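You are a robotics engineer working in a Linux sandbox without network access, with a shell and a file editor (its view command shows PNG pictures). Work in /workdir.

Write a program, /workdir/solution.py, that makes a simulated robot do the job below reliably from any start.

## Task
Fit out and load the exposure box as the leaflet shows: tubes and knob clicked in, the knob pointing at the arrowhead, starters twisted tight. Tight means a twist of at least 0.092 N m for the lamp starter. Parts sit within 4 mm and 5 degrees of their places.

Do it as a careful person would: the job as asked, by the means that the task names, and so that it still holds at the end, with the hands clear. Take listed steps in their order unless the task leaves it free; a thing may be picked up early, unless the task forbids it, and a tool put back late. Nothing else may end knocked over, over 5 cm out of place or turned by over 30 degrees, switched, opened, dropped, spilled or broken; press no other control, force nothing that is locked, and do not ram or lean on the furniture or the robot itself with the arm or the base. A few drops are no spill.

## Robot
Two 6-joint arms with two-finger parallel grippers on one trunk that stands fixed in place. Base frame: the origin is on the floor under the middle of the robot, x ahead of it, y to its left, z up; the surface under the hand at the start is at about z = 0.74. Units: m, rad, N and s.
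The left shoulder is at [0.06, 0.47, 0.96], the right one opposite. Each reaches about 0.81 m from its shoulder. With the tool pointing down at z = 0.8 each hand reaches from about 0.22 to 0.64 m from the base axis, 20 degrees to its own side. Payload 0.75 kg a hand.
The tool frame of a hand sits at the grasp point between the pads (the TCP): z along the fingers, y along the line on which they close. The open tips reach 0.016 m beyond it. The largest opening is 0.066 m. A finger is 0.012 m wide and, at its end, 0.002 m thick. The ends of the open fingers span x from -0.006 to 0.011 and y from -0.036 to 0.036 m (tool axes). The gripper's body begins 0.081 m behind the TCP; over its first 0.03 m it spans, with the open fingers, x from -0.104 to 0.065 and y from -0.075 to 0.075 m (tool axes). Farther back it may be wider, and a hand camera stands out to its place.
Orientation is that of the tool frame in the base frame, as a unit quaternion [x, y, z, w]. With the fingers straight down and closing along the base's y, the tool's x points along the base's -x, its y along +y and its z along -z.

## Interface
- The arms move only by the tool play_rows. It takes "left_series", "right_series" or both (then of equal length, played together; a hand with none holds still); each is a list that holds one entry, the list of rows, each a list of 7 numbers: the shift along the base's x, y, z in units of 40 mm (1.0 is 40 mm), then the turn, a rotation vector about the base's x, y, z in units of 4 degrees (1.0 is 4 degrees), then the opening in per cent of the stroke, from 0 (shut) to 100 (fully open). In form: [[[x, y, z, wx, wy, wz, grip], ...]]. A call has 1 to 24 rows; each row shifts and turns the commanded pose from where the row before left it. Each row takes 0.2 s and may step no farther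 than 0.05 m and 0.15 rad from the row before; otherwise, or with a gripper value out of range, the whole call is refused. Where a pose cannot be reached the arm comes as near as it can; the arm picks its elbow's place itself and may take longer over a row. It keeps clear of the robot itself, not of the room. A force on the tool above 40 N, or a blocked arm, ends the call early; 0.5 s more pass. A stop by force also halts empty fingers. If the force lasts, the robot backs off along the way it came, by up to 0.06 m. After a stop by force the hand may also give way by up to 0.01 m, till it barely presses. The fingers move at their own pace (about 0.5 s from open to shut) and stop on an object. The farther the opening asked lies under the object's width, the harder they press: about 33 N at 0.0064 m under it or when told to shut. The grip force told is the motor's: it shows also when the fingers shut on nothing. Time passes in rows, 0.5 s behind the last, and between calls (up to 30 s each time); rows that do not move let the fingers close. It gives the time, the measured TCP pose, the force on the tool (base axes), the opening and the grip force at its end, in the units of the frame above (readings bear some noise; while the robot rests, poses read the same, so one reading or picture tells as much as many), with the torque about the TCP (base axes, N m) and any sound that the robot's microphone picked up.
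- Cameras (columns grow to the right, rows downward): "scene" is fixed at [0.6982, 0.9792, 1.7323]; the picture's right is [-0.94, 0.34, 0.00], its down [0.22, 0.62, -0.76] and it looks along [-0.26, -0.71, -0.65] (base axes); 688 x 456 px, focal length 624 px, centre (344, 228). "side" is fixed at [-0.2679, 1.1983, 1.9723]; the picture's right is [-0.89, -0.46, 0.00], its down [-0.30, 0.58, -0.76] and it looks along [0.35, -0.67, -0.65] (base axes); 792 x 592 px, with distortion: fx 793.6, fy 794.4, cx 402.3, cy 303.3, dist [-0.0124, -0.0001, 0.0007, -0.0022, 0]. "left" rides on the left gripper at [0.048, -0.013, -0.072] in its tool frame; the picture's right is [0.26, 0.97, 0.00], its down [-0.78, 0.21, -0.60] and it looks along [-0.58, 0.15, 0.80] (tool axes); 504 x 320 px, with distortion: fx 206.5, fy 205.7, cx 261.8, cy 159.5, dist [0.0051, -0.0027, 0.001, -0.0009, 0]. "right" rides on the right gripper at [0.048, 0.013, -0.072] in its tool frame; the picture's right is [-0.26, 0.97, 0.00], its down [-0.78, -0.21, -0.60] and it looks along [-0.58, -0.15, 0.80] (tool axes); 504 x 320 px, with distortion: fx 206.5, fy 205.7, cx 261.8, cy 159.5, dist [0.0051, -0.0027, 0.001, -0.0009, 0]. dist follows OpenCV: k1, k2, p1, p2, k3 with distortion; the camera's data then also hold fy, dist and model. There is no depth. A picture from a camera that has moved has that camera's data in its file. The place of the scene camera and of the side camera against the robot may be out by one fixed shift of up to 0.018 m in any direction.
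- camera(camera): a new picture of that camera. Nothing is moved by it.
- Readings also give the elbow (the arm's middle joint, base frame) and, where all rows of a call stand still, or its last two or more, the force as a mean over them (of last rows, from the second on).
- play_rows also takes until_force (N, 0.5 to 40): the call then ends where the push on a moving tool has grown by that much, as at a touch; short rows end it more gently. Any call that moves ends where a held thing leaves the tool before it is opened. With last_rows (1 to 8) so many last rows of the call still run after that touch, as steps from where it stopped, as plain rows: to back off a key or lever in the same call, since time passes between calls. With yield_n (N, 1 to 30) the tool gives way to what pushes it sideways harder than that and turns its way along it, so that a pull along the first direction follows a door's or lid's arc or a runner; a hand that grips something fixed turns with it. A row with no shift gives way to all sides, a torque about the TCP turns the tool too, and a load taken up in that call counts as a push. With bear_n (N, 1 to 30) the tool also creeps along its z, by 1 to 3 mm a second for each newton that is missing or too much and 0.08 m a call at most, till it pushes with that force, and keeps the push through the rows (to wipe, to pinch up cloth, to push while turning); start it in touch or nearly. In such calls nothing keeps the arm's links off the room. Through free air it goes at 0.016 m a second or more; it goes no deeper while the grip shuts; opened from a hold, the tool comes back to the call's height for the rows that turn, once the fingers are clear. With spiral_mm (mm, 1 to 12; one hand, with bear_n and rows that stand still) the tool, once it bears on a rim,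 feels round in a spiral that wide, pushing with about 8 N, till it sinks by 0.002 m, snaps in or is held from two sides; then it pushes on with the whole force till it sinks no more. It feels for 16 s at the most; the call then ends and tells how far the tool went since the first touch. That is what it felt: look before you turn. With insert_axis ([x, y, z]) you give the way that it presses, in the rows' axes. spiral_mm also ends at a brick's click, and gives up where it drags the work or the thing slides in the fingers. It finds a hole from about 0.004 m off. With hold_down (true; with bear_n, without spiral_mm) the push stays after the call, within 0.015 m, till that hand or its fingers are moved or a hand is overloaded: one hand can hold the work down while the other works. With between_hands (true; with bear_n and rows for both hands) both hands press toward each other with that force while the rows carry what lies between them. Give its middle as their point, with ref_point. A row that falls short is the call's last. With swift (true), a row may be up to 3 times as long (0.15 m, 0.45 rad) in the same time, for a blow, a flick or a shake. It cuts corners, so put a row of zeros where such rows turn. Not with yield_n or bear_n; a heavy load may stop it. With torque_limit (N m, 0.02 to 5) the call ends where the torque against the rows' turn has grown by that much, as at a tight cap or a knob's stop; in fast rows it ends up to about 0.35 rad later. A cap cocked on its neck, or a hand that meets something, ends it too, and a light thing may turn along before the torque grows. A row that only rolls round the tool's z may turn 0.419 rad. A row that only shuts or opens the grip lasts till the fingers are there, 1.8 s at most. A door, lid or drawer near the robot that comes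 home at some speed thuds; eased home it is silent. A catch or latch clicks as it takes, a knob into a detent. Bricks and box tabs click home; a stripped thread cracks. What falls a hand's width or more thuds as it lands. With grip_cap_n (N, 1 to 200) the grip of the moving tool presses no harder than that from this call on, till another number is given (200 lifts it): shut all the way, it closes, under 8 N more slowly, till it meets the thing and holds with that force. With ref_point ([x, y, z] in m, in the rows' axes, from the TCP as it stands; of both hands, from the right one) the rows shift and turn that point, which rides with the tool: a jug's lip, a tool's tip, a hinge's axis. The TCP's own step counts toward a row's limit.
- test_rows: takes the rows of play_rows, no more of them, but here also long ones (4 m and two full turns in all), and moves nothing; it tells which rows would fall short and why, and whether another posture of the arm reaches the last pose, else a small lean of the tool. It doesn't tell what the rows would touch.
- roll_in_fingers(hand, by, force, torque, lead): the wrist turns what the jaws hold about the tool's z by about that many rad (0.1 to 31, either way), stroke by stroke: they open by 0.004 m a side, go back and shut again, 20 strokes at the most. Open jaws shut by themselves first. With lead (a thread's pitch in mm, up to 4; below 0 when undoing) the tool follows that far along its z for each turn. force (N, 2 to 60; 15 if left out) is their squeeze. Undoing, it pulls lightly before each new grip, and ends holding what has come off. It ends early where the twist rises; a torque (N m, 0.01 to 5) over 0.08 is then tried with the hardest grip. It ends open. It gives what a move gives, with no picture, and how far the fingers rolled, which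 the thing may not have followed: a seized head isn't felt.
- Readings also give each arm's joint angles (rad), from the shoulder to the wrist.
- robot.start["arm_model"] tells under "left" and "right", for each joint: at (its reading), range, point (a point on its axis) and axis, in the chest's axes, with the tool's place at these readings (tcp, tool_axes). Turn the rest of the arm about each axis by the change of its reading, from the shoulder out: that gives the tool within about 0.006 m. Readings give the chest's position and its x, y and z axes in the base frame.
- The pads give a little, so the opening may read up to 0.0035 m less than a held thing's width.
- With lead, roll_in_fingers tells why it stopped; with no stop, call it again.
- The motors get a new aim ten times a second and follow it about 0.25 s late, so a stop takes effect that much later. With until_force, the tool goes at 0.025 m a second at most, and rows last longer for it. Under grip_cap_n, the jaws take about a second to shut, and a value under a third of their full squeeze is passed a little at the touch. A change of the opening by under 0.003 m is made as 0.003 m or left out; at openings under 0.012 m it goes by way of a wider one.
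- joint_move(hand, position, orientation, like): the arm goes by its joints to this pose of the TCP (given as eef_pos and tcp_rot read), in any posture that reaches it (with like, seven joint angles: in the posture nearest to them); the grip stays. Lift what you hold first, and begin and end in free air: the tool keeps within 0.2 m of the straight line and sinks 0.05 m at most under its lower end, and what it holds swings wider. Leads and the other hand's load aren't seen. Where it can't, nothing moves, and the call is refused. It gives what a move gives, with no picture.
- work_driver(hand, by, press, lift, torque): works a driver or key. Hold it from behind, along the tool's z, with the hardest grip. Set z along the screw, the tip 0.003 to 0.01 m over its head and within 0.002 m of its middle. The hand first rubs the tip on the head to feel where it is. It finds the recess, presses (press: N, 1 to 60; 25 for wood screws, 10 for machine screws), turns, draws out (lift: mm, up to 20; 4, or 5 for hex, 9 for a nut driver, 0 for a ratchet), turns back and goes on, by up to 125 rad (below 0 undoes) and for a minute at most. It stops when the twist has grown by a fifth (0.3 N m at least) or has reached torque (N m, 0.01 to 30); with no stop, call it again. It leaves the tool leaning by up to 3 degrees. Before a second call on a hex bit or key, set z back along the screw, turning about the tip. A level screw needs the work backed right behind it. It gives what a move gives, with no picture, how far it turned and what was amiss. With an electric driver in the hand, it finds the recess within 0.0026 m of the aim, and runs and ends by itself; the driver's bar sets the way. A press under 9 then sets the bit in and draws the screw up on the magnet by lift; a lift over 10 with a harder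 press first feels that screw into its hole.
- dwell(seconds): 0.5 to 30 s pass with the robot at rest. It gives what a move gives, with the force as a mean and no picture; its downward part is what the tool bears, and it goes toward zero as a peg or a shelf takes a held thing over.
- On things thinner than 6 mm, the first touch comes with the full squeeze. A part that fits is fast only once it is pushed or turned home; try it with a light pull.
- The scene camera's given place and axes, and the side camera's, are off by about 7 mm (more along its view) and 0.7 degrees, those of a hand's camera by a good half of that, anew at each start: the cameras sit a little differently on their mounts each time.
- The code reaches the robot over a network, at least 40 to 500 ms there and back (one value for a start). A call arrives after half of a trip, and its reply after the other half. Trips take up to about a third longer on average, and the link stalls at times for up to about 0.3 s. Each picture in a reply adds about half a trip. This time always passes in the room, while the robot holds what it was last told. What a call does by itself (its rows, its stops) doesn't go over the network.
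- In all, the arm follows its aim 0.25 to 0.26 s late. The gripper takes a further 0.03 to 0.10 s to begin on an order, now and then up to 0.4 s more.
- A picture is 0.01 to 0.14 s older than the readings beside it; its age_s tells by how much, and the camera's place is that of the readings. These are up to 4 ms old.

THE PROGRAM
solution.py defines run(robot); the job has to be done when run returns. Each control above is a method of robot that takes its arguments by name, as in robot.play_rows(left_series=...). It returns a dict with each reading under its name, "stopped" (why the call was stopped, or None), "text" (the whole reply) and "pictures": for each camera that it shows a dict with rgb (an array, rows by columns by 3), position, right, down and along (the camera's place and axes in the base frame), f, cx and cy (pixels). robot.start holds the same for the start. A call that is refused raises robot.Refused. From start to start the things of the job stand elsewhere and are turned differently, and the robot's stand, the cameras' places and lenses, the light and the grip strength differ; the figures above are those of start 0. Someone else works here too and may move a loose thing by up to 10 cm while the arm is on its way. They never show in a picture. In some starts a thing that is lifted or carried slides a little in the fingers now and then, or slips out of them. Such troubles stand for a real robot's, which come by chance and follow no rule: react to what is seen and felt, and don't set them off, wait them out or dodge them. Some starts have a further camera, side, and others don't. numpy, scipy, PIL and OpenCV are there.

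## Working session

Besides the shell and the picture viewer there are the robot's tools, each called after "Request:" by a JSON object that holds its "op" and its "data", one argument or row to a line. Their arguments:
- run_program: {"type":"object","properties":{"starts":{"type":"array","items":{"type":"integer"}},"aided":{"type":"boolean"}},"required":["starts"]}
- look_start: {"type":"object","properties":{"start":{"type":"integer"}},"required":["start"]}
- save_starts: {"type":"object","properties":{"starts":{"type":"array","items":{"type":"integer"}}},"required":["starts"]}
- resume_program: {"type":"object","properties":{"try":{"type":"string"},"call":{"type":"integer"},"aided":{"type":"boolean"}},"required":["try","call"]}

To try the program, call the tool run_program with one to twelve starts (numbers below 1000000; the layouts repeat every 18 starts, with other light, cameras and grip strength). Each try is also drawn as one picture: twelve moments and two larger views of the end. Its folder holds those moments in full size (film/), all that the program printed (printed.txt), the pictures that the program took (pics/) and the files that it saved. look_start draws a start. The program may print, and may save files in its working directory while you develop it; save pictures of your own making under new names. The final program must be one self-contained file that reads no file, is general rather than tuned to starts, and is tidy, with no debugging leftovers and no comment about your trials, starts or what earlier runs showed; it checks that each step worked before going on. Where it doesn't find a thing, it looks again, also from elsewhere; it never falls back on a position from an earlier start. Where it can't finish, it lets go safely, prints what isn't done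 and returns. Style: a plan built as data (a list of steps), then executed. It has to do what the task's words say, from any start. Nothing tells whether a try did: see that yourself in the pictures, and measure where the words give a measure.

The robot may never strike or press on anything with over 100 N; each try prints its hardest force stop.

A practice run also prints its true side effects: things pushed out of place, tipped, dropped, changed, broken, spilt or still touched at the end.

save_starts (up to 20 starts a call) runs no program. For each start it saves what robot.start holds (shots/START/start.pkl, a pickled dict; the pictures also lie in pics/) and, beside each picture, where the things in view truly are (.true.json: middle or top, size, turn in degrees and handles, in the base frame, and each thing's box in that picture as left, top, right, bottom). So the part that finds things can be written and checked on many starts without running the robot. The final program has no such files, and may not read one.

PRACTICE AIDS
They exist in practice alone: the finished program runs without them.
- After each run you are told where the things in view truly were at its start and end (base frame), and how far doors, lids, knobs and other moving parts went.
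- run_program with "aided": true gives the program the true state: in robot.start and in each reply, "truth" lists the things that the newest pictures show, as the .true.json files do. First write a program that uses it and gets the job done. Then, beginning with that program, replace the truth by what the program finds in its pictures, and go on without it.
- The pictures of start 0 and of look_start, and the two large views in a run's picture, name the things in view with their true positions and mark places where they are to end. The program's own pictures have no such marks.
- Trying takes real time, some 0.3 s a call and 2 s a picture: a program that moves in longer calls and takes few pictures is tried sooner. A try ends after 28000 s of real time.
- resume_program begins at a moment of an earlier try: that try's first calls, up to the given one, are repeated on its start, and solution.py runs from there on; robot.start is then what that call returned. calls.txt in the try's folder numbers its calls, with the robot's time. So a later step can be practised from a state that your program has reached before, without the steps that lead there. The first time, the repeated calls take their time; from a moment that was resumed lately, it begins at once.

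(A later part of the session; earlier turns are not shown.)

```bash
cd /workdir && cat src/30_vision* src/40_arm*
```

```text
# ---------------------------------------------------------------------------------------------------------------
# Vision
# ---------------------------------------------------------------------------------------------------------------

# Mean and spread of log(red / green), log(blue / green) and log(green).
HUES = {
    'teal': ((-0.37, 0.08, 4.35), (0.13, 0.07, 0.65)),
    'table': ((0.17, -0.22, 4.75), (0.055, 0.06, 0.5)),
    'white': ((0.01, -0.055, 5.25), (0.06, 0.055, 0.35)),
    'grey': ((-0.02, -0.06, 4.65), (0.08, 0.07, 0.3)),
    'olive': ((0.01, -0.165, 4.65), (0.035, 0.035, 0.3)),
    'dark': ((0.0, -0.05, 3.7), (0.1, 0.09, 0.4)),
    'wood': ((0.2, -0.43, 4.9), (0.07, 0.1, 0.6)),
    'brown': ((0.43, -0.42, 4.5), (0.09, 0.14, 0.6)),
    'red': ((1.0, -0.16, 4.2), (0.24, 0.09, 0.7)),
    'pink': ((0.66, 0.31, 4.5), (0.19, 0.11, 0.7)),
    'lilac': ((0.04, 0.19, 5.1), (0.06, 0.07, 0.6)),
    'green': ((-0.6, -0.38, 4.7), (0.27, 0.16, 0.7)),
}
FINGER_HUE = (0.005, -0.08, 3.5)
BLENDS = {
    'metal': {'white': 1, 'grey': 1},
    'steel': {'metal': 1, 'olive': 1},
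    'paper': {'steel': 1},
    'plastic': {'steel': 1},
    'pane': {'olive': 1, 'grey': 0.7, 'lilac': 0.7, 'white': 0.6, 'teal': 0.6, 'dark': 0.6},
    'mirror': {'table': 0.5, 'metal': 0.5, 'dark': 0.5, 'brown': 0.5, 'wood': 0.5, 'olive': 0.3},
    'black': {'dark': 1, 'grey': 1, 'olive': 0.5},
    'hole': {'red': 1, 'dark': 1, 'steel': 1},
    'ply': {'wood': 1, 'table': 0.5},
}


def sample(image, pixels):
    grid = np.asarray(pixels, np.float32)
    if grid.ndim == 2:
        return sample(image, grid[:, None])[:, 0]
    return cv2.remap(image, grid[..., 0], grid[..., 1], cv2.INTER_LINEAR, borderMode=cv2.BORDER_CONSTANT)


class View:
    """An undistorted picture, the pose of its camera and a mask of what the hand leaves free."""

    def __init__(self, picture, pose, cast=np.zeros(3)):
        self.pose, self.cast, self.joints = pose, cast, None
        self.focal = np.array([picture['f'], picture.get('fy', picture['f'])])
        self.centre = np.array([picture['cx'], picture['cy']])
        self.size = np.array(picture['rgb'].shape[1::-1])
        matrix = np.array([[self.focal[0], 0, self.centre[0]], [0, self.focal[1], self.centre[1]], [0, 0, 1]])
        maps = cv2.initUndistortRectifyMap(matrix, np.array(picture.get('dist', np.zeros(5)), float), None, matrix,
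                                           tuple(self.size), cv2.CV_32FC1)
        self.rgb = cv2.remap(picture['rgb'].astype(np.float32), *maps, cv2.INTER_CUBIC, None, cv2.BORDER_REPLICATE)
        self.smooth = cv2.GaussianBlur(self.rgb, (0, 0), 0.6) / 210
        self.free = np.zeros(self.rgb.shape[:2], np.float32)
        self.free[2:-2, 2:-2] = 1

    def features(self):
        red, green, blue = cv2.split(np.log(np.maximum(cv2.GaussianBlur(self.rgb, (0, 0), 0.8), 0) + 4))
        return red - green, blue - green, green

    def own_cast(self):
        """How far the hues are off in this picture: roughly by the grey fingers, then by the table if it shows."""
        features = np.stack(self.features(), -1)[::4, ::4]
        cast = np.median(features[(self.free[::4, ::4] < 0.5) & (features[..., 2] < 4.4)], 0) - FINGER_HUE
        for window in 0.09, 0.07, 0.07:
            offsets = features - HUES['table'][0]
            table = (np.abs(offsets - cast) < (window, window, 0.6)).all(-1)
            if table.mean() > 0.1:
                cast = np.median(offsets[table], 0)
        return cast

    @lru_cache(maxsize=2)
    def hues(self):
        features = [feature - float(offset) for feature, offset in zip(self.features(), self.cast)]
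        odds = {name: np.exp(-0.5 * sum(((f - m) / s) ** 2 for f, m, s in zip(features, *hue)))
                for name, hue in HUES.items()}
        total = sum(odds.values()) + 0.005
        return {name: value / total for name, value in odds.items()}

    @lru_cache(maxsize=30)
    def colour(self, name):
        """For each pixel, the chance that it has this colour."""
        if name in BLENDS:
            return sum(share * self.colour(part) for part, share in BLENDS[name].items())
        return self.hues()[name]

    def pixels(self, local):
        return local[..., :2] / np.maximum(local[..., 2:], 1.0) * self.focal + self.centre

    def project(self, points):
        return self.pixels(transform(inverse(self.pose), points))

    def rays(self, pixels):
        return np.c_[(pixels - self.centre) / self.focal, np.ones(len(pixels))]

    def on_level(self, pixels, height):
        """Where the pixels' rays meet a level plane."""
        rays = self.rays(pixels) @ self.pose[:3, :3].T
        return place(self.pose) + rays * ((height - self.pose[Z, 3]) / np.minimum(rays[:, 2:], -1e-3))

    def cover(self, local, margin=3):
        """Masks the convex hull of points in the camera's frame."""
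        hull = cv2.convexHull(np.clip(self.pixels(local), -4000, 4000).astype(np.int32))
        cv2.fillConvexPoly(self.free, hull, 0)
        cv2.polylines(self.free, [hull], True, 0, 2 * margin)

    def hidden(self, local, others):
        """Which of these points in the camera's frame lie behind one of the other things."""
        hidden = np.zeros(len(local), bool)
        for other in others:
            to_other = inverse(other.pose) @ self.pose
            middle, towards = transform(inverse(to_other), [other.shape.middle])[0], unit(local)
            near = np.flatnonzero(norm(np.cross(towards, middle)) < other.shape.radius)
            if len(near):
                depths = other.shape.cast(place(to_other), towards[near] @ to_other[:3, :3].T)[0]
                hidden[near] |= depths < norm(local[near]) - 2
        return hidden


def visible_edges(view, shape, pose, others):
    """The shape's edge points that show in the picture, their normals there and the colours on both sides."""
    to_camera = inverse(view.pose) @ pose
    eye = place(inverse(to_camera))
    points, tangents = shape.edges(eye)
    local = transform(to_camera, points)
    keep = (local[:, Z] > 15) & (sample(view.free, view.pixels(local)) > 0.9)
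    keep[keep] = ~view.hidden(local[keep], others)
    points, local, pixels = points[keep], local[keep], view.pixels(local[keep])
    normals = unit(view.pixels(local + 0.1 * tangents[keep] @ to_camera[:3, :3].T) - pixels) @ [[0, 1], [-1, 0]]
    (depth_a, colour_a, face_a), (depth_b, colour_b, face_b) = (
        shape.cast(eye, view.rays(pixels + side * normals) @ to_camera[:3, :3]) for side in (-0.15, 0.15))
    keep = ((np.abs(np.minimum(depth_a, depth_b) - local[:, Z]) < 2.5)
            & ((colour_a != colour_b) | (face_a != face_b) | (np.abs(depth_a - depth_b) > 3)))
    return points[keep], pixels[keep], normals[keep], colour_a[keep], colour_b[keep]


def nearest_edges(view, pixels, normals, before, after, reach):
    """Seeks along each normal for a step between the two colours; gives its pixel and a weight."""
    steps = np.arange(-reach - 2, reach + 2.1, 0.5)
    lines = pixels[:, None] + steps[:, None] * normals[:, None]
    profile = sum(sample(view.smooth, lines + side * normals[:, None, ::-1] * (1, -1)) for side in (-1, 0, 1)) / 3
    slope, steps = norm(profile[:, 5:-3] - profile[:, 3:-5]), steps[4:-4]
    free = sample(view.free, lines)
    trust = free[:, :-8] * free[:, 8:]
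    for name in {*before, *after} - {'none'}:
        chance = sample(view.colour(name), lines)
        ahead, behind = chance[:, :-8], chance[:, 8:]
        for own, other, here, there in (before, after, ahead, behind), (after, before, behind, ahead):
            trust[own == name] *= 0.1 + here[own == name]
            outline = (own == name) & (other == 'none')
            trust[outline] *= 1.1 - there[outline]
    peak = (slope >= np.roll(slope, 1, 1)) & (slope >= np.roll(slope, -1, 1))
    peak[:, [0, -1]] = False
    merit = peak * np.minimum(slope, 0.1) ** 0.7 * trust * np.exp(-(steps / reach) ** 2)
    rows, best = np.arange(len(pixels)), np.clip(merit.argmax(1), 1, len(steps) - 2)
    left, top, right = (slope[rows, best + k] for k in (-1, 0, 1))
    offset = steps[best] + np.clip(0.25 * (left - right) / np.minimum(left - 2 * top + right, -1e-6), -0.5, 0.5)
    weight = np.minimum(top / 0.04, 1) * np.minimum(trust[rows, best], 1) * peak[rows, best]
    return pixels + offset[:, None] * normals, weight * ((before != after) | (reach < 5))


def edge_slopes(view, points, normals, frame):
    """How many pixels each edge point moves along its normal as its thing shifts and turns in the frame."""
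    local, to_frame = transform(inverse(view.pose), points), inverse(frame)
    pull = normals * view.focal / local[:, 2:]
    pull = np.c_[pull, -(pull * local[:, :2]).sum(1) / local[:, Z]] @ (to_frame @ view.pose)[:3, :3].T
    return np.c_[pull, np.cross(transform(to_frame, points), pull)]


def adjust(view, points, goals, normals, weights, pose, prior, reach):
    """Moves a pose so that its points fall on the edges. The prior is (pose, frame, spread in that frame)."""
    expected, frame, spread = prior
    to_frame, stiffness = inverse(frame), np.diag(1 / np.asarray(spread, float) ** 2)
    for stage in range(5):
        placed = transform(pose, points)
        misses, slopes = ((goals - view.project(placed)) * normals).sum(1), edge_slopes(view, placed, normals, frame)
        scale = max(0.6, reach / (3 + stage))
        weighted = slopes.T * weights / (1 + (misses / scale) ** 2) ** 2 / (2 * scale) ** 2
        drift = to_vector(to_frame @ pose @ inverse(expected) @ frame)
        step = np.linalg.solve(weighted @ slopes + stiffness, weighted @ misses - stiffness @ drift)
        pose = frame @ from_vector(step) @ to_frame @ pose
    return pose, np.abs(misses)


def fit(view, shape, pose, spread, frame=None, others=(), reaches=(8, 5, 3, 2.5)):
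    """Fits the shape's edges to the picture; gives the pose and how well each of its visible edge points was met."""
    prior = pose, shift(*transform(pose, [shape.middle])[0]) if frame is None else frame, spread
    for reach in reaches:
        points, pixels, normals, before, after = visible_edges(view, shape, pose, others)
        if len(points) < 15:
            return prior[0], np.zeros(1)
        goals, weights = nearest_edges(view, pixels, normals, before, after, reach)
        pose, misses = adjust(view, points, goals, normals, weights, pose, prior, reach)
    return pose, weights * (misses < 1)


def agreement(view, shape, pose, offsets=np.zeros((1, 3)), others=(), grid=24):
    """How well the picture has the shape's colours (-1 to 1, 0 where unseen), for each offset of the pose.

    Also gives the share of the shape that is in sight.
    """
    to_camera = inverse(view.pose) @ pose
    local = transform(to_camera, shape.points[::3])
    outline = np.clip(view.pixels(local), -0.5 * view.size, 1.5 * view.size)
    low, high = outline.min(0), outline.max(0)
    border = 0.12 * (high - low) + 2
    pixels = np.stack(np.meshgrid(*np.linspace(low - border, high + border, grid).T), -1).reshape(-1, 2)
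    rays = view.rays(pixels)
    depths, colours, _ = shape.cast(place(inverse(to_camera)), rays @ to_camera[:3, :3])
    hit = colours != 'none'
    if hit.sum() < 8:
        return np.zeros(len(offsets)), 0.0
    fringe = cv2.dilate(hit.reshape(grid, grid).astype(np.uint8), np.ones((3, 3))).ravel() > hit
    points = rays * np.where(hit, depths, np.median(depths[hit]))[:, None]
    used = hit | fringe
    points, colours = points[used], colours[used]
    moved = view.pixels(points + (offsets @ view.pose[:3, :3])[:, None])
    seen = sample(view.free, moved) * ~view.hidden(points, others)
    names, counts = np.unique(colours[colours != 'none'], return_counts=True)
    outside, total = colours == 'none', 0
    stray = np.zeros(seen[:, outside].shape)
    for name, count in zip(names, counts):
        chance = sample(view.colour(name), moved)
        total = total + ((2 * chance - 1) * seen)[:, colours == name].mean(1) * count ** 0.5
        stray = np.maximum(stray, chance[:, outside] * (count > 0.25 * counts.max()))
    around = ((1 - 2 * stray) * seen[:, outside]).sum(1) / max(outside.sum(), 1)
    return 0.7 * total / (counts ** 0.5).sum() + 0.3 * around, seen[len(offsets) // 2, ~outside].mean()


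def best_match(view, shape, poses, reach, count=7, others=()):
    """Slides each pose over its level within the reach; gives the best agreement and its pose."""
    offsets = np.array([(x, y, 0) for x, y in product(np.linspace(-reach, reach, count), repeat=2)])
    scores = np.array([agreement(view, shape, pose, offsets, others)[0] for pose in poses])
    which, where = np.unravel_index(scores.argmax(), scores.shape)
    return scores.max(), shift(*offsets[where]) @ poses[which]


def blobs(view, colour, height, areas):
    """Middles of the patches of a colour whose area on that level lies in a range."""
    patches = (view.colour(colour) * view.free > 0.5).astype(np.uint8)
    patches = cv2.morphologyEx(patches, cv2.MORPH_CLOSE, np.ones((3, 3)))
    count, labels, stats, _ = cv2.connectedComponentsWithStats(patches)
    found = []
    for label in np.flatnonzero(stats[1:, cv2.CC_STAT_AREA] >= 8) + 1:
        pixels = np.argwhere(labels == label)[:, ::-1].astype(float)
        points = view.on_level(pixels, height)
        depths = (points - place(view.pose)) @ view.pose[:3, Z]
        area = depths ** 3 / view.focal.prod() / abs(view.pose[Z, 3] - height)
        if areas[0] < area.sum() < areas[1] and depths.min() < 700:
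            found.append(area @ points / area.sum())
    return found


def fit_fingers(view, gap, prior):
    """Fits the fingers' edges; gives the tool's pose in the frame that the view's pose is in."""
    lines = [(FINGER_TIP[0], FINGER_WAIST[0], np.linspace(0.06, 0.8, 14), -1),
             (FINGER_TIP[1], FINGER_WAIST[1], np.linspace(0.08, 0.95, 14), 1),
             (FINGER_TIP[0], FINGER_TIP[1], np.linspace(0.3, 0.7, 3), 1)]
    points, ahead = (np.vstack([on_finger(start + np.outer(run + lead * sense * side, end - start), gap, side)
                                for side in (-1, 1) for start, end, run, sense in lines]) for lead in (0, 0.01))
    light = np.log(view.smooth.mean(2) + 0.1)

    def outline(pose):
        pixels = view.project(transform(pose, points))
        return pixels, unit(view.project(transform(pose, ahead)) - pixels) @ [[0, 1], [-1, 0]]

    across, along = np.linspace(-15, 15, 25), np.linspace(-30, 30, 25)
    poses = combine(view.pose @ shift(*np.meshgrid(across, across, along)), inverse(view.pose) @ prior[0])
    pixels, normals = outline(poses)
    inside, outside = (sample(light, pixels + side * normals) for side in (-3, 3))
    pose = poses[(np.clip(outside - inside, -0.2, 0.4) * (inside < np.log(0.6))).mean(1).argmax()]
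    for reach in (6, 4, 3, 2):
        pixels, normals = outline(pose)
        steps = np.arange(-reach - 1, reach + 1.1, 0.25)
        profile = sample(light, pixels[:, None] + steps[:, None] * normals[:, None])
        slope = (profile[:, 4:] - profile[:, :-4]) * (profile[:, :-4] < np.log(0.6))
        best = slope.argmax(1)
        weights = np.clip(slope.max(1) / 0.1, 0, 1) * (best > 0) * (best < slope.shape[1] - 1)
        goals = pixels + steps[2:-2][best, None] * normals
        pose, misses = adjust(view, points, goals, normals, 4 * weights, pose, prior, reach)
    return pose, (weights * (misses < 0.8)).mean()
# ---------------------------------------------------------------------------------------------------------------
# One arm with its hand and camera
# ---------------------------------------------------------------------------------------------------------------

FULL_GAP = 66.0
ENCODER_STEP = 0.00153
STIFFNESS = np.array([155, 280, 320, 40, 125, 15]) * 1000.0
FRICTION = np.array([2, 8.5, 2.5, 1.5, 3.5, 3.3]) / 1000
WEIGHTS = {'hand': 17.0, 'glass': 4.4, 'screen': 1.0, 'pad': 1.2, 'weight': 2.2}
HAND_MIDDLE = np.array([0, 0, -130.0])
MOST_LOAD = 12200.0
NO_PUSH, SAGGING = np.zeros(3), np.array([0, 1, 1, 0, 0, 0])


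class Failure(Exception):
    """The job can't go on."""


class Setback(Failure):
    """A step went wrong in a way that another attempt may mend."""


class Arm:
    """Moves the true tool frame, making up for the joints' zero errors and friction."""

    def __init__(self, robot, side):
        self.robot, self.side = robot, side
        self.outward = 1 if side == 'left' else -1
        self.mirror = np.array([-1, 1, 1, -1, 1, -1]) if side == 'left' else np.ones(6)
        shoulder = np.add(robot.start['chest position'], robot.start['arm_model'][side]['point'][1])
        self.told_base = self.base = shift(*(1000 * shoulder - TABLE_HEIGHT * UP))
        self.zero, self.sightings = np.zeros(6), []
        self.held, self.grasp, self.source, self.clicked = None, None, None, False
        self.read(robot.start)
        self.aim, self.opening = self.joints, self.gap
        picture = robot.start['pictures'][side]
        camera = shift(*(1000 * np.array(picture['position']) - TABLE_HEIGHT * UP))
        camera[:3, :3] = Rotation.from_matrix(np.c_[picture['right'], picture['down'], picture['along']]).as_matrix()
        self.told_mount = self.mount = inverse(self.pose()) @ camera
        self.mounts, self.casts = [], []

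    def read(self, reply):
        self.joints = np.delete(reply[f'{self.side}_joint angles'], 2) * self.mirror
        self.gap = 1000 * reply[f'{self.side}_finger_gap']
        self.force = np.array(reply[f'{self.side}_contact_force'])
        self.torque = np.array(reply[f'{self.side}_wrist_torque'])
        for sound in re.findall('snap|pop', ' '.join(re.findall('^heard.*', reply.get('text', ''), re.MULTILINE))):
            self.clicked = sound == 'snap'
        return reply

    def pose(self, joints=None):
        return self.base @ forward((self.joints if joints is None else joints) + self.zero)

    def solve(self, pose):
        return backward(inverse(self.base) @ pose) - self.zero

    def command(self, aims, **options):
        """Plays rows through the given joint commands."""
        rows, last = [], self.aim
        for aim in aims:
            step = difference(forward(aim), forward(last))
            count = int(max(norm(step[:3]) / 44, norm(step[3:]) / 0.135)) + 1
            poses = forward(np.linspace(last, aim, count + 1))
            steps = difference(poses[1:], poses[:-1]) / np.repeat([40, 4 * DEG], 3)
            rows += [[*step.tolist(), 100 * min(self.opening / FULL_GAP, 1)] for step in steps]
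            last = aim
        self.aim = last
        for first in range(0, len(rows), 24):
            reply = self.read(self.robot.play_rows(**{f'{self.side}_series': [rows[first:first + 24]]}, **options))
            if reply['stopped'] or 'out of reach' in reply['text']:
                self.aim = self.joints + bool(reply['stopped']) * self.leads(self.joints, SAGGING, NO_PUSH)
                break
        return reply

    def leads(self, joints, ways, push):
        """How far the commands must lead joints that move these ways (1, 0, -1) while the tool pushes."""
        slopes = jacobian(joints + self.zero)
        burdens = [(WEIGHTS['hand'], HAND_MIDDLE)]
        if self.held:
            burdens.append((WEIGHTS.get(self.held.kind, 0), place(self.held.pose)))
        sag = sum(weight * (slopes[Z] + np.cross(slopes[3:].T, self.pose(joints)[:3, :3] @ point)[:, Z])
                  for weight, point in burdens) / STIFFNESS
        load = push @ slopes[:3] / STIFFNESS
        ways = np.where(np.abs(load) > FRICTION, np.sign(load), ways)
        return sag + load + ways * (FRICTION + 0.37 * np.abs(sag + load))

    def overload(self, tools, kind, points):
        """By how many mm the tool is too far out for the shoulder to lift a thing that is at these points."""
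        hand, load = (norm((spots - place(self.base))[..., :2])
                      for spots in (place(tools @ shift(*HAND_MIDDLE)), points))
        weight = WEIGHTS.get(kind, 0)
        return (WEIGHTS['hand'] * hand + weight * load - MOST_LOAD) / (WEIGHTS['hand'] + weight)

    def drive(self, path, push=NO_PUSH, touching=False, **options):
        """Leads the joints along a path, a row for each entry. In free air it learns where the command stands."""
        last, ways, aims = self.joints, np.zeros(6), []
        for share, joints in zip(np.arange(1, len(path) + 1) / len(path), path):
            moving = np.abs(joints - last) > 0.65 * ENCODER_STEP
            ways, last = np.where(moving, np.sign(joints - last), ways), np.where(moving, joints, last)
            aims.append(last + self.leads(last, ways, share * push))
        reply = self.command(aims + aims[-1:], **options)
        if not (touching or push.any() or reply['stopped']):
            miss = difference(forward(self.joints), forward(last))
            self.aim = self.aim + (self.joints - last) * 0.7 / max(1, norm(miss[:3]) / 15, norm(miss[3:]) / 0.05)
        return reply

    def glide(self, pose, pace=12.0, **options):
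        """Moves the tool in a straight line, by pace mm a row."""
        start = self.pose()
        change = difference(pose, start)
        count = int(max(norm(change[:3]) / pace, norm(change[3:]) / 0.1)) + 1
        poses = np.array([displaced(start, change * share) for share in np.arange(1, count + 1) / count])
        return self.drive(self.solve(poses), **options)

    def nudge(self, step, point):
        """Shifts a point of the tool's frame by a short step, with the wrist's joints alone."""
        slopes = jacobian(self.joints + self.zero)
        slopes[:3] += np.cross(slopes[3:].T, self.pose()[:3, :3] @ point).T
        weights = np.array([1, 1, 1, 25, 25, 100])
        change = np.linalg.lstsq(weights[:, None] * slopes[:, 3:], weights * step, rcond=0.02)[0]
        self.drive([self.joints + np.r_[0, 0, 0, change]])

    def settle(self, pose, point=np.zeros(3), tolerance=0.8):
        """Brings a point of the tool's frame to its place in the pose, or right above it if it rests on something."""
        for attempt in range(6):
            error = difference(pose @ shift(*point), self.pose() @ shift(*point))
            if attempt and error[Z] < 0:
                pose, error[Z] = shift(z=-error[Z]) @ pose, 0
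            if norm(error[:3]) > 3.5 or norm(error[3:]) > 0.03:
                self.glide(pose)
            elif norm(error[[0, 1, 5]] * (1, 1, 70)) > tolerance:
                self.nudge(error * (1, 1, 0, 1, 1, 1), point)
            else:
                break

    def relax(self):
        """Stops pushing."""
        self.glide(self.pose(), touching=True)

    def grip(self, opening, **options):
        self.opening = opening
        return self.command([self.aim], **options)

    def view(self):
        picture = self.robot.camera(camera=self.side)['pictures'][self.side]
        view = View(picture, self.pose() @ self.mount)
        view.joints = self.joints
        if len(self.mounts) < 14 and self.gap > FULL_GAP - 3:
            self.measure_mount(view)
        to_camera = inverse(self.mount)
        for side, part in product((-1, 1), (np.vstack([FINGER_TIP, FINGER_WAIST, FINGER_ROOT]), KNUCKLE)):
            view.cover(transform(to_camera, on_finger(part, self.gap, side)))
        if len(self.casts) < 18:
            self.casts.append(view.own_cast())
        view.cast = np.median(self.casts, 0)
        return view

    def measure_mount(self, view):
        """Finds how the camera sits on the hand from where the fingers show."""
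        view.pose = self.told_mount
        tool, share = fit_fingers(view, self.gap, (np.eye(4), self.told_mount, (6, 6, 12, 0.01, 0.01, 0.01)))
        self.mounts.append((share, difference(inverse(tool) @ self.told_mount, self.told_mount)))
        best = sorted(self.mounts, key=lambda mount: -mount[0])[:len(self.mounts) // 3 + 1]
        self.mount = displaced(self.told_mount, np.median([error for _, error in best], 0))
        view.pose = self.pose() @ self.mount
```

```bash
cd /workdir && cat src/50_room* src/60_motion*
```

```text
# ---------------------------------------------------------------------------------------------------------------
# What is known of the room
# ---------------------------------------------------------------------------------------------------------------


@dataclass
class Looks:
    """How a kind of thing is found: by a patch of one colour, and by the ways in which it can rest."""
    count: int
    colour: str
    patch: tuple
    areas: tuple
    reach: float
    enough: float
    rests: np.ndarray


def headings(rest, count, span=2 * np.pi):
    return turn(Z, np.arange(count) * span / count) @ rest


LOOKS = {
    'box': Looks(1, 'teal', (0, 0, 45), (8000, 90000), 70, 0.3, headings(shift(), 24)),
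    'tube': Looks(3, 'lilac', (0, 0, 0), (500, 3200), 15, 0.42, headings(shift(z=9) @ LYING, 24, np.pi)),
    'starter': Looks(3, 'green', (0, 0, 9), (25, 500), 8, 0.38,
                     np.vstack([headings(shift(z=10.5) @ LYING, 16), [shift(z=18), shift(z=18) @ DOWN]])),
    'knob': Looks(1, 'black', (0, 0, 12), (350, 1600), 6, 0.46, headings(shift(), 18)),
    'glass': Looks(1, 'dark', SUN, (150, 800), 4, 0.3, headings(shift(), 120)),
    'screen': Looks(1, 'pink', (0, 0, 3), (2500, 16000), 30, 0.3, headings(shift(), 18, np.pi)),
    'pad': Looks(1, 'brown', (0, 0, 45), (250, 2600), 15, 0.18, headings(shift(), 18, np.pi)),
    'weight': Looks(2, 'red', (0, 0, 15), (700, 3200), 9, 0.42, headings(shift(), 1)),
}
LEVELS = (0, 10, 22, 34, 46, 58, 70, 82)
PARTS = [kind for kind in LOOKS if kind != 'box']
GRID = np.stack(np.meshgrid(np.arange(150, 800, 5.0), np.arange(-700, 700, 5.0), 0.0, indexing='ij'), -1)[:, :, 0]


def correlation(a, b, weights):
    a, b = (x - (x * weights).sum(-1, keepdims=True) / (weights.sum(-1, keepdims=True) + 1e-6) for x in (a, b))
    return (a * b * weights).sum(-1) / np.sqrt((a * a * weights).sum(-1) * (b * b * weights).sum(-1) + 1)


def print_match(view, poses):
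    """For each pose of the glass, how well the picture has both the sun's disc and the print's strokes, up to 1."""
    pixels = view.project(transform(poses, PRINT_POINTS))
    scale = view.focal[X] / max(place(inverse(view.pose) @ poses[0])[Z], 60)
    light, free = np.log(view.smooth.mean(2) + 0.05), sample(view.free, pixels)
    strokes = cv2.morphologyEx(light, cv2.MORPH_BLACKHAT, np.ones((int(6 * scale + 3) | 1,) * 2))
    strokes = cv2.GaussianBlur(np.minimum(strokes, 0.4), (0, 0), scale)
    in_sun = norm(PRINT_POINTS - SUN) < 1.35 * SUN_RADIUS
    disc = np.maximum(correlation(PRINT_INK, -sample(light, pixels), free * in_sun), 0)
    return disc * correlation(PRINT_INK, sample(strokes, pixels), free * ~in_sun) * np.minimum(2 * free.mean(1), 1)


def by_the_print(view, pose, axes):
    """The glass's pose, slid along two of its axes till its print matches; None if that doesn't show."""
    slides = np.zeros((15 ** 2, 3))
    for reach in 14, 1.75:
        slides[:, axes] = list(product(np.linspace(-reach, reach, 15), repeat=2))
        poses = pose @ shift(*slides.T)
        matches = print_match(view, poses)
        pose = poses[matches.argmax()]
    return pose if matches.max() > 0.3 else None


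def line_angle(view, pose):
    """By how much the knob's line, which is lighter than both its flanks, is turned from the x axis of this pose."""
    along, across = np.linspace(2.5, 12, 20), np.arange(-50, 51) / 10
    strip = np.stack(np.meshgrid(along, across, 16.8, indexing='ij'), -1).reshape(-1, 3)
    light, angle = np.log(view.smooth.mean(2) + 0.05), 0.0
    for angles in circle(60), np.zeros(1), np.zeros(1):
        profiles = sample(light, view.project(transform(pose @ turn(Z, angle + angles), strip)))
        profiles = profiles.reshape(len(angles), len(along), -1)
        slopes = profiles[..., 12:] - profiles[..., :-12]
        rising, falling = slopes[..., :-32], -slopes[..., 32:]
        best = np.minimum(rising, falling).mean(1).max(1).argmax()
        middles = across[22:-22][(rising + falling)[best].argmax(1)]
        good = np.abs(middles - np.polyval(np.polyfit(along, middles, 1), along)).argsort()[:17]
        angle += angles[best] + np.arctan(np.polyfit(along[good], middles[good], 1)[0])
    return angle


def lamp_offset(view, pose):
    """By how much the tube's lilac part is slid along the z axis of this pose."""
    eye = place(inverse(pose) @ view.pose)
    along, slides = np.arange(-300, 300) / 4, np.arange(-52, 53) / 4
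    skin = turn(Z, np.arctan2(eye[Y], eye[X]) + np.linspace(-0.8, 0.8, 7))[:, None] @ shift(7.9, 0, along)
    pixels = view.project(transform(pose, place(skin)))
    votes = ((2 * sample(view.colour('lilac'), pixels) - 1) * sample(view.free, pixels)).mean(0)
    return slides[((np.abs(along - slides[:, None]) < 58) @ votes - 0.1 * np.abs(slides)).argmax()]


def scored_fit(view, kind, pose, spread, frame=None, others=(), reaches=(6, 4, 3, 2.5)):
    """Fits a thing that is at about this pose; gives the pose, a score up to 1 and the share in sight."""
    pose, met = fit(view, SHAPES[kind], pose, spread, frame, others, reaches)
    if kind == 'glass' and (found := by_the_print(view, pose, [X, Y])) is not None:
        pose, met = fit(view, SHAPES[kind], found, spread, frame, others, reaches[-2:])
    if kind == 'knob':
        pose = pose @ turn(Z, line_angle(view, pose))
    if kind == 'tube':
        pose = pose @ shift(z=lamp_offset(view, pose))
    scores, seen = agreement(view, SHAPES[kind], pose, others=others)
    score = scores[0] / max(seen, 0.3)
    if kind == 'glass':
        score = max(score, print_match(view, pose[None])[0])
    return pose, 0.6 * score + 0.4 * met.mean(), seen


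def ground(things, spots):
    """The height of the table, or of the highest of the things, at each spot."""
    return np.max([thing.heights(spots) for thing in things], 0, initial=0)


def around(point, radius):
    return point + place(shift(*np.meshgrid(*2 * [np.linspace(-radius, radius, 55)]))).reshape(-1, 3)


def dropped(thing, others):
    """The pose in which a level thing comes to rest on the others: that with its middle as low as can be."""
    spots, middle = around(thing.middle, thing.shape.radius), shift(*thing.middle)
    spots = spots[thing.heights(spots, -1) < 1000]
    rise, x_slope, y_slope = linprog([1, 0, 0], -np.c_[np.ones(len(spots)), (spots - thing.middle)[:, :2]],
                                     thing.heights(spots, -1) - ground(others, spots),
                                     bounds=[(None, None), (-0.6, 0.6), (-0.6, 0.6)]).x
    return middle @ from_vector([0, 0, rise, y_slope, -x_slope, 0]) @ inverse(middle) @ thing.pose


def refine(view, kind, pose, others):
    """The scored fit of a thing at rest. What is near the table lies flat on it or, if a tube, on its low rest."""
    axis = pose[:3, Z]
    flat = UP * np.sign(axis[Z]) if abs(axis[Z]) > 0.7 else unit(axis * (1, 1, 0))
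    level = displaced(pose, np.r_[0, 0, 0, np.cross(axis, flat)])
    if (bottom := transform(level, SHAPES[kind].points)[:, Z].min()) > FLOOR_Z - 1.5:
        return scored_fit(view, kind, pose, (8, 8, 2.5, 0.04, 0.04, 0.15), others=others)
    close = norm(place(pose) - place(view.pose)) < 220
    spread = (8, 8, 3.0 if kind == 'tube' else 1.5 if close else 0.2, 0.007, 0.007, 0.15)
    return scored_fit(view, kind, shift(z=2.3 * (kind == 'tube') - bottom) @ level, spread, others=others)


def best_matches(view, kind, poses, others):
    """The few poses that agree best with the picture, after small shifts and turns."""
    shape, reach = SHAPES[kind], LOOKS[kind].reach
    matches = [best_match(view, shape, [pose], reach, 9, others) for pose in poses]
    for score, pose in sorted(matches, key=lambda match: -match[0])[:4]:
        if score > 0.05:
            for angle, share in (5 * DEG, 1 / 4), (1.5 * DEG, 1 / 12):
                turned = [displaced(pose, [0, 0, 0, 0, 0, angle * k]) for k in (0, -1, 1)]
                pose = best_match(view, shape, turned, share * reach, 7, others)[1]
            yield pose


def search(view, kind, seed, others=(), level=0.0):
    """Like refine, for a thing of which only the place of its patch is known."""
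    looks, pixel = LOOKS[kind], view.project([seed])
    patches = transform(looks.rests, [looks.patch])[:, 0]
    spots = np.array([view.on_level(pixel, level + height)[0] for height in patches[:, Z]])
    poses = shift(*(spots - patches).T) @ looks.rests
    if kind == 'glass':
        matches = print_match(view, poses)
        poses = poses[(matches == matches.max()) & (matches > 0.4)]
    if level:
        rested = [(pose, dropped(Thing(kind, pose), others)) for pose in poses]
        poses = [rest for pose, rest in rested if abs(transform(rest - pose, [looks.patch])[0, Z]) < 7]
    if kind != 'glass':
        poses = best_matches(view, kind, poses, others)
    return max((refine(view, kind, pose, others) for pose in poses), key=lambda result: result[1],
               default=(np.eye(4), -1.0, 0.0))


def dark_discs(view, height):
    """The middles of what looks like the sun of the glass on that level."""
    spots = cv2.resize(GRID, None, fx=2.5, fy=2.5) + height * UP
    local = transform(inverse(view.pose), spots)
    light = np.log(sample(view.smooth.mean(2), view.pixels(local)) + 0.05)
    disc = cv2.circle(np.ones((15, 15), np.float32), (7, 7), int(SUN_RADIUS / 2), 0, -1)
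    match = np.pad(cv2.matchTemplate(light, disc, cv2.TM_CCOEFF_NORMED), 7)
    seen = (sample(view.free, view.pixels(local)) > 0.5) & (local[..., Z] > 50) & (norm(local) < 700)
    return spots[seen & (match > 0.65) & (match == cv2.dilate(match, np.ones((9, 9))))]


def patches_of(view, kind, level=0.0):
    looks = LOOKS[kind]
    height = level + transform(looks.rests[0], [looks.patch])[0, Z]
    seeds = dark_discs(view, height) if kind == 'glass' else blobs(view, looks.colour, height, looks.areas)
    return [seed for seed in seeds if (GRID[0, 0] < seed)[:2].all() and (seed < GRID[-1, -1] + (150, 0, 0))[:2].all()]


def doubt_of(view, thing):
    """Grows with the distance and the slant at which the thing is seen."""
    ray = place(view.pose) - thing.middle
    return norm(ray) / max(unit(ray)[Z], 0.1)


class Room:
    def __init__(self):
        self.things = [Thing('stand', np.eye(4), True)]
        self.bare, self.covered = np.zeros((2, *GRID.shape[:2]))
        self.lost, self.misses = {}, []

    def all(self, kind):
        return [thing for thing in self.things if thing.kind == kind]

    def loose(self, kind=None):
        return [thing for thing in self.things if not thing.fitted and kind in (None, thing.kind)]

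    def missing(self):
        return [kind for kind in PARTS if len(self.all(kind)) < LOOKS[kind].count]

    @property
    def box(self):
        return self.all('box')[0]

    def besides(self, *things):
        return [thing for thing in self.things if thing not in things]

    def clearance(self, points, radii=0.0, ignore=(), table=True):
        """The least room, up to 30 mm, around each set of spheres."""
        flat, radii = points.reshape(-1, 3), np.broadcast_to(radii, points.shape[:-1]).ravel()
        room = np.minimum(flat[:, Z] - radii, 30) if table else np.full(len(flat), 30.0)
        for thing in self.besides(*ignore):
            corners = transform(thing.pose, thing.shape.corners)
            near = np.flatnonzero(flat[:, Z] - radii - corners[:, Z].max() < room)
            outside = np.maximum(corners.min(0) - flat[near], flat[near] - corners.max(0)).max(1) - radii[near]
            near = near[outside < room[near]]
            for part in np.array_split(near, len(near) // 20000 + 1) if len(near) else ():
                local = transform(inverse(thing.pose), flat[part])
                room[part] = np.minimum(room[part], thing.shape.distance(local) - radii[part])
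        return room.reshape(points.shape[:-1]).min(-1)

    def note_table(self, view):
        local = transform(inverse(view.pose), GRID)
        for votes, colour in (self.bare, 'table'), (self.covered, 'wood'):
            chance = cv2.medianBlur(view.colour(colour) * view.free, 5)
            votes += (sample(chance, view.pixels(local)) > 0.5) & (local[..., Z] > 50) & (norm(local) < 600)

    def open_table(self):
        """The cells of the grid that lie well within what was seen of the table's top."""
        rim = cv2.morphologyEx((self.bare > 2 * self.covered + 1).astype(np.uint8), cv2.MORPH_CLOSE, np.ones((7, 7)))
        return cv2.erode(rim, np.ones((3, 3)), borderValue=0) > 0

    def on_open_table(self, points):
        cells = np.clip(np.rint((points - GRID[0, 0])[..., :2] / 5).astype(int), 0, np.array(self.bare.shape) - 1)
        return self.open_table()[cells[..., X], cells[..., Y]]

    def over_the_box(self, point):
        return ground([self.box], point[None])[0] > 0

    def taken(self, point, margin):
        """Whether the point lies in a fitted thing, or within the outer measures of a loose one."""
        for thing in self.things:
            local = transform(inverse(thing.pose), [point])
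            outside = np.abs(local - thing.shape.middle) - np.ptp(thing.shape.corners, axis=0) / 2
            if (thing.shape.distance(local)[0] if thing.fitted else outside.max()) < margin:
                return True
        return False

    def recheck(self, view, thing, wanted):
        """Corrects the pose of a loose thing that shows well, or forgets it if it has gone."""
        others, doubt = self.besides(thing), doubt_of(view, thing)
        if doubt > min(max(thing.doubt, 280), 700):
            return
        if agreement(view, thing.shape, thing.pose, others=others)[1] < (0.1 if wanted else 0.8):
            return
        results = [refine(view, thing.kind, pose, others)
                   for pose in (thing.pose, best_match(view, thing.shape, [thing.pose], 12, 13, others)[1])]
        pose, score, _ = max(results, key=lambda result: result[1])
        if score > LOOKS[thing.kind].enough:
            thing.pose, thing.doubt = pose, doubt
        else:
            self.things.remove(thing)

    def discover(self, view, kind, level):
        """Gives each unknown thing of a kind that seems to rest at about this level, with its score."""
        others = [thing for thing in self.things if thing.fitted or level]
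        for seed in patches_of(view, kind, level):
            local = transform(inverse(view.pose), [seed])
            if (view.hidden(local, others) | view.hidden(2 * local, self.all(kind)))[0] or self.taken(seed, 2):
                continue
            if level and ground(others, around(seed, SHAPES[kind].radius)).max() < level - 7:
                continue
            pose, score, seen = search(view, kind, seed, others, level)
            thing = Thing(kind, pose)
            thing.doubt = doubt_of(view, thing) / seen ** 2 if seen > 0.6 else np.inf
            if score > LOOKS[kind].enough and thing.doubt < 900 and not self.taken(thing.middle, 3 if level else 7):
                yield score, thing

    def update(self, view, kinds=PARTS, wanted=None):
        self.note_table(view)
        for thing in self.loose():
            self.recheck(view, thing, thing is wanted)
        for kind in kinds:
            levels = LEVELS if kind in self.lost and kind in self.missing() else [0]
            found = [result for level in levels for result in self.discover(view, kind, level)]
            for _, thing in sorted(found, key=lambda result: -result[0]):
                local = transform(inverse(view.pose), [thing.middle])
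                if not view.hidden(2 * local, self.all(kind))[0]:
                    self.things.append(thing)
# ---------------------------------------------------------------------------------------------------------------
# Moving through free air and looking
# ---------------------------------------------------------------------------------------------------------------

PARKED = np.array([0.0, -0.35, 1.95, 0.0, 1.5, 0.0])
SIGHT_LINE = unit(np.array([0.0, -0.36, 1.0]))


def has_hold(arm):
    return abs(arm.gap - arm.grasp.width + 1.5) < 4


def moving_spheres(arm):
    """The hand and what it holds, in the tool frame."""
    centres, radii = hand_spheres(arm.gap)
    if arm.held:
        points = transform(arm.held.pose, arm.held.shape.points[::max(1, len(arm.held.shape.points) // 120)])
        centres, radii = np.vstack([centres, points]), np.r_[radii, np.zeros(len(points))]
    return centres, radii


def raised(arm, joints, height):
    """The joints with the shoulder lifted until the tool is about that high."""
    tool = place(arm.pose(joints))
    angle = max(0.0, height - tool[Z]) / norm(tool[:2] - place(arm.base)[:2])
    return np.clip(joints + angle * np.array([0, -1, 0, 0, np.cos(joints[3]), 0]), JOINT_LOW - 0.1, JOINT_HIGH + 0.05)


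def rows_through(corners, pace):
    """Joints for each row of a move through the corners that starts and ends gently."""
    fine = np.vstack([np.linspace(a, b, 30) for a, b in zip(corners, corners[1:])])
    poses = forward(fine)
    steps = difference(poses[1:], poses[:-1])
    efforts = norm(steps[:, :3]) / pace, norm(steps[:, 3:]) / 0.125, np.abs(np.diff(fine[:, 2])) / 0.125
    effort = np.r_[0, np.cumsum(np.max(efforts, 0) + 1e-9)]
    speeds = np.ones(int(effort[-1]) + 3)
    speeds[[1, -2]], speeds[[0, -1]] = 0.7, 0.35
    marks = np.cumsum(speeds) / speeds.sum() * effort[-1]
    return np.stack([np.interp(marks, effort, column) for column in fine.T], -1)


def clear_way(arm, room, joints):
    """The corners of the lowest way to the joints that is clear."""
    centres, radii = moving_spheres(arm)
    ends = room.clearance(transform(arm.pose(np.array([arm.joints, joints])), centres), radii)
    ways = []
    for height in range(0, 400, 30):
        corners = [arm.joints, raised(arm, arm.joints, height), raised(arm, joints, height), joints]
        poses = arm.pose(rows_through(corners, 10.0))
        gone = norm(place(poses)[:, None] - place(poses[[0, -1]]))
        needed = np.minimum((ends - 4 + gone / 6).min(1), 20)
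        ways.append(((room.clearance(transform(poses, centres), radii) - needed).min(), corners))
        if ways[-1][0] >= 0:
            break
    spare, corners = max(ways, key=lambda way: way[0])
    if spare < -15:
        raise Setback('there is no clear way for the arm')
    return corners


def travel(arm, room, joints):
    """Goes to the joints. Friction alone can stop a stretched arm, so after a stop it goes on, slowly, once."""
    for pace in 28.0 if arm.held else 38.0, 12.0:
        stopped = arm.drive(rows_through(clear_way(arm, room, joints), pace))['stopped']
        if arm.held and (not has_hold(arm) or 'left the tool' in (stopped or '')):
            raise Setback(f'the {arm.held.kind} slipped from the fingers')
        if not stopped:
            return
    raise Setback(f'the arm was stopped on its way ({stopped})')


def is_parked(arm):
    return np.abs(arm.joints - PARKED).max() < 0.1


def make_way(arms, room, worker=None):
    """Parks the arms that have nothing to do."""
    for arm in arms:
        if arm is not worker and not is_parked(arm):
            travel(arm, room, PARKED)


def handiest(arms, room, point):
    """The arm that is best placed to look at a point; the other is parked."""
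    arm = min(arms, key=lambda arm: norm(point - place(arm.base)) - 250 * (not is_parked(arm)))
    make_way(arms, room, arm)
    return arm


def look(arm, room, point, distance, heading=None, steepness=1.0, floor=0.0):
    """Takes a picture of a point from above, if asked with the picture's top toward a heading."""
    slants = np.vstack([[np.eye(4)]] + [turn(Z, circle(10)) @ turn(Y, slant * DEG) @ turn(Z, -circle(10))
                                        for slant in (12, 24, 36, 48)])
    rays = combine(slants, turn(Z, circle(24)) @ DOWN)
    cameras = shift(*point) @ rays @ shift(z=-distance) @ turn(X, np.arcsin(SIGHT_LINE[Y]))
    tools = cameras @ inverse(arm.mount)
    joints = arm.solve(tools)
    cost = steepness * (angle_between(rays[:, :3, Z], -UP) / 0.4) ** 2 + 0.3 * norm(joints - arm.joints)
    if heading is not None:
        cost += 4 * angle_between(-cameras[:, :2, Y], np.array([np.cos(heading), np.sin(heading)]))
    usable = np.flatnonzero((joint_margin(joints) > 0.05) & (place(tools)[:, Z] > floor))
    centres, radii = moving_spheres(arm)
    for index in usable[cost[usable].argsort()]:
        if room.clearance(transform(tools[index], centres), radii) >= 22:
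            travel(arm, room, joints[index])
            return arm.view()
    return None
```

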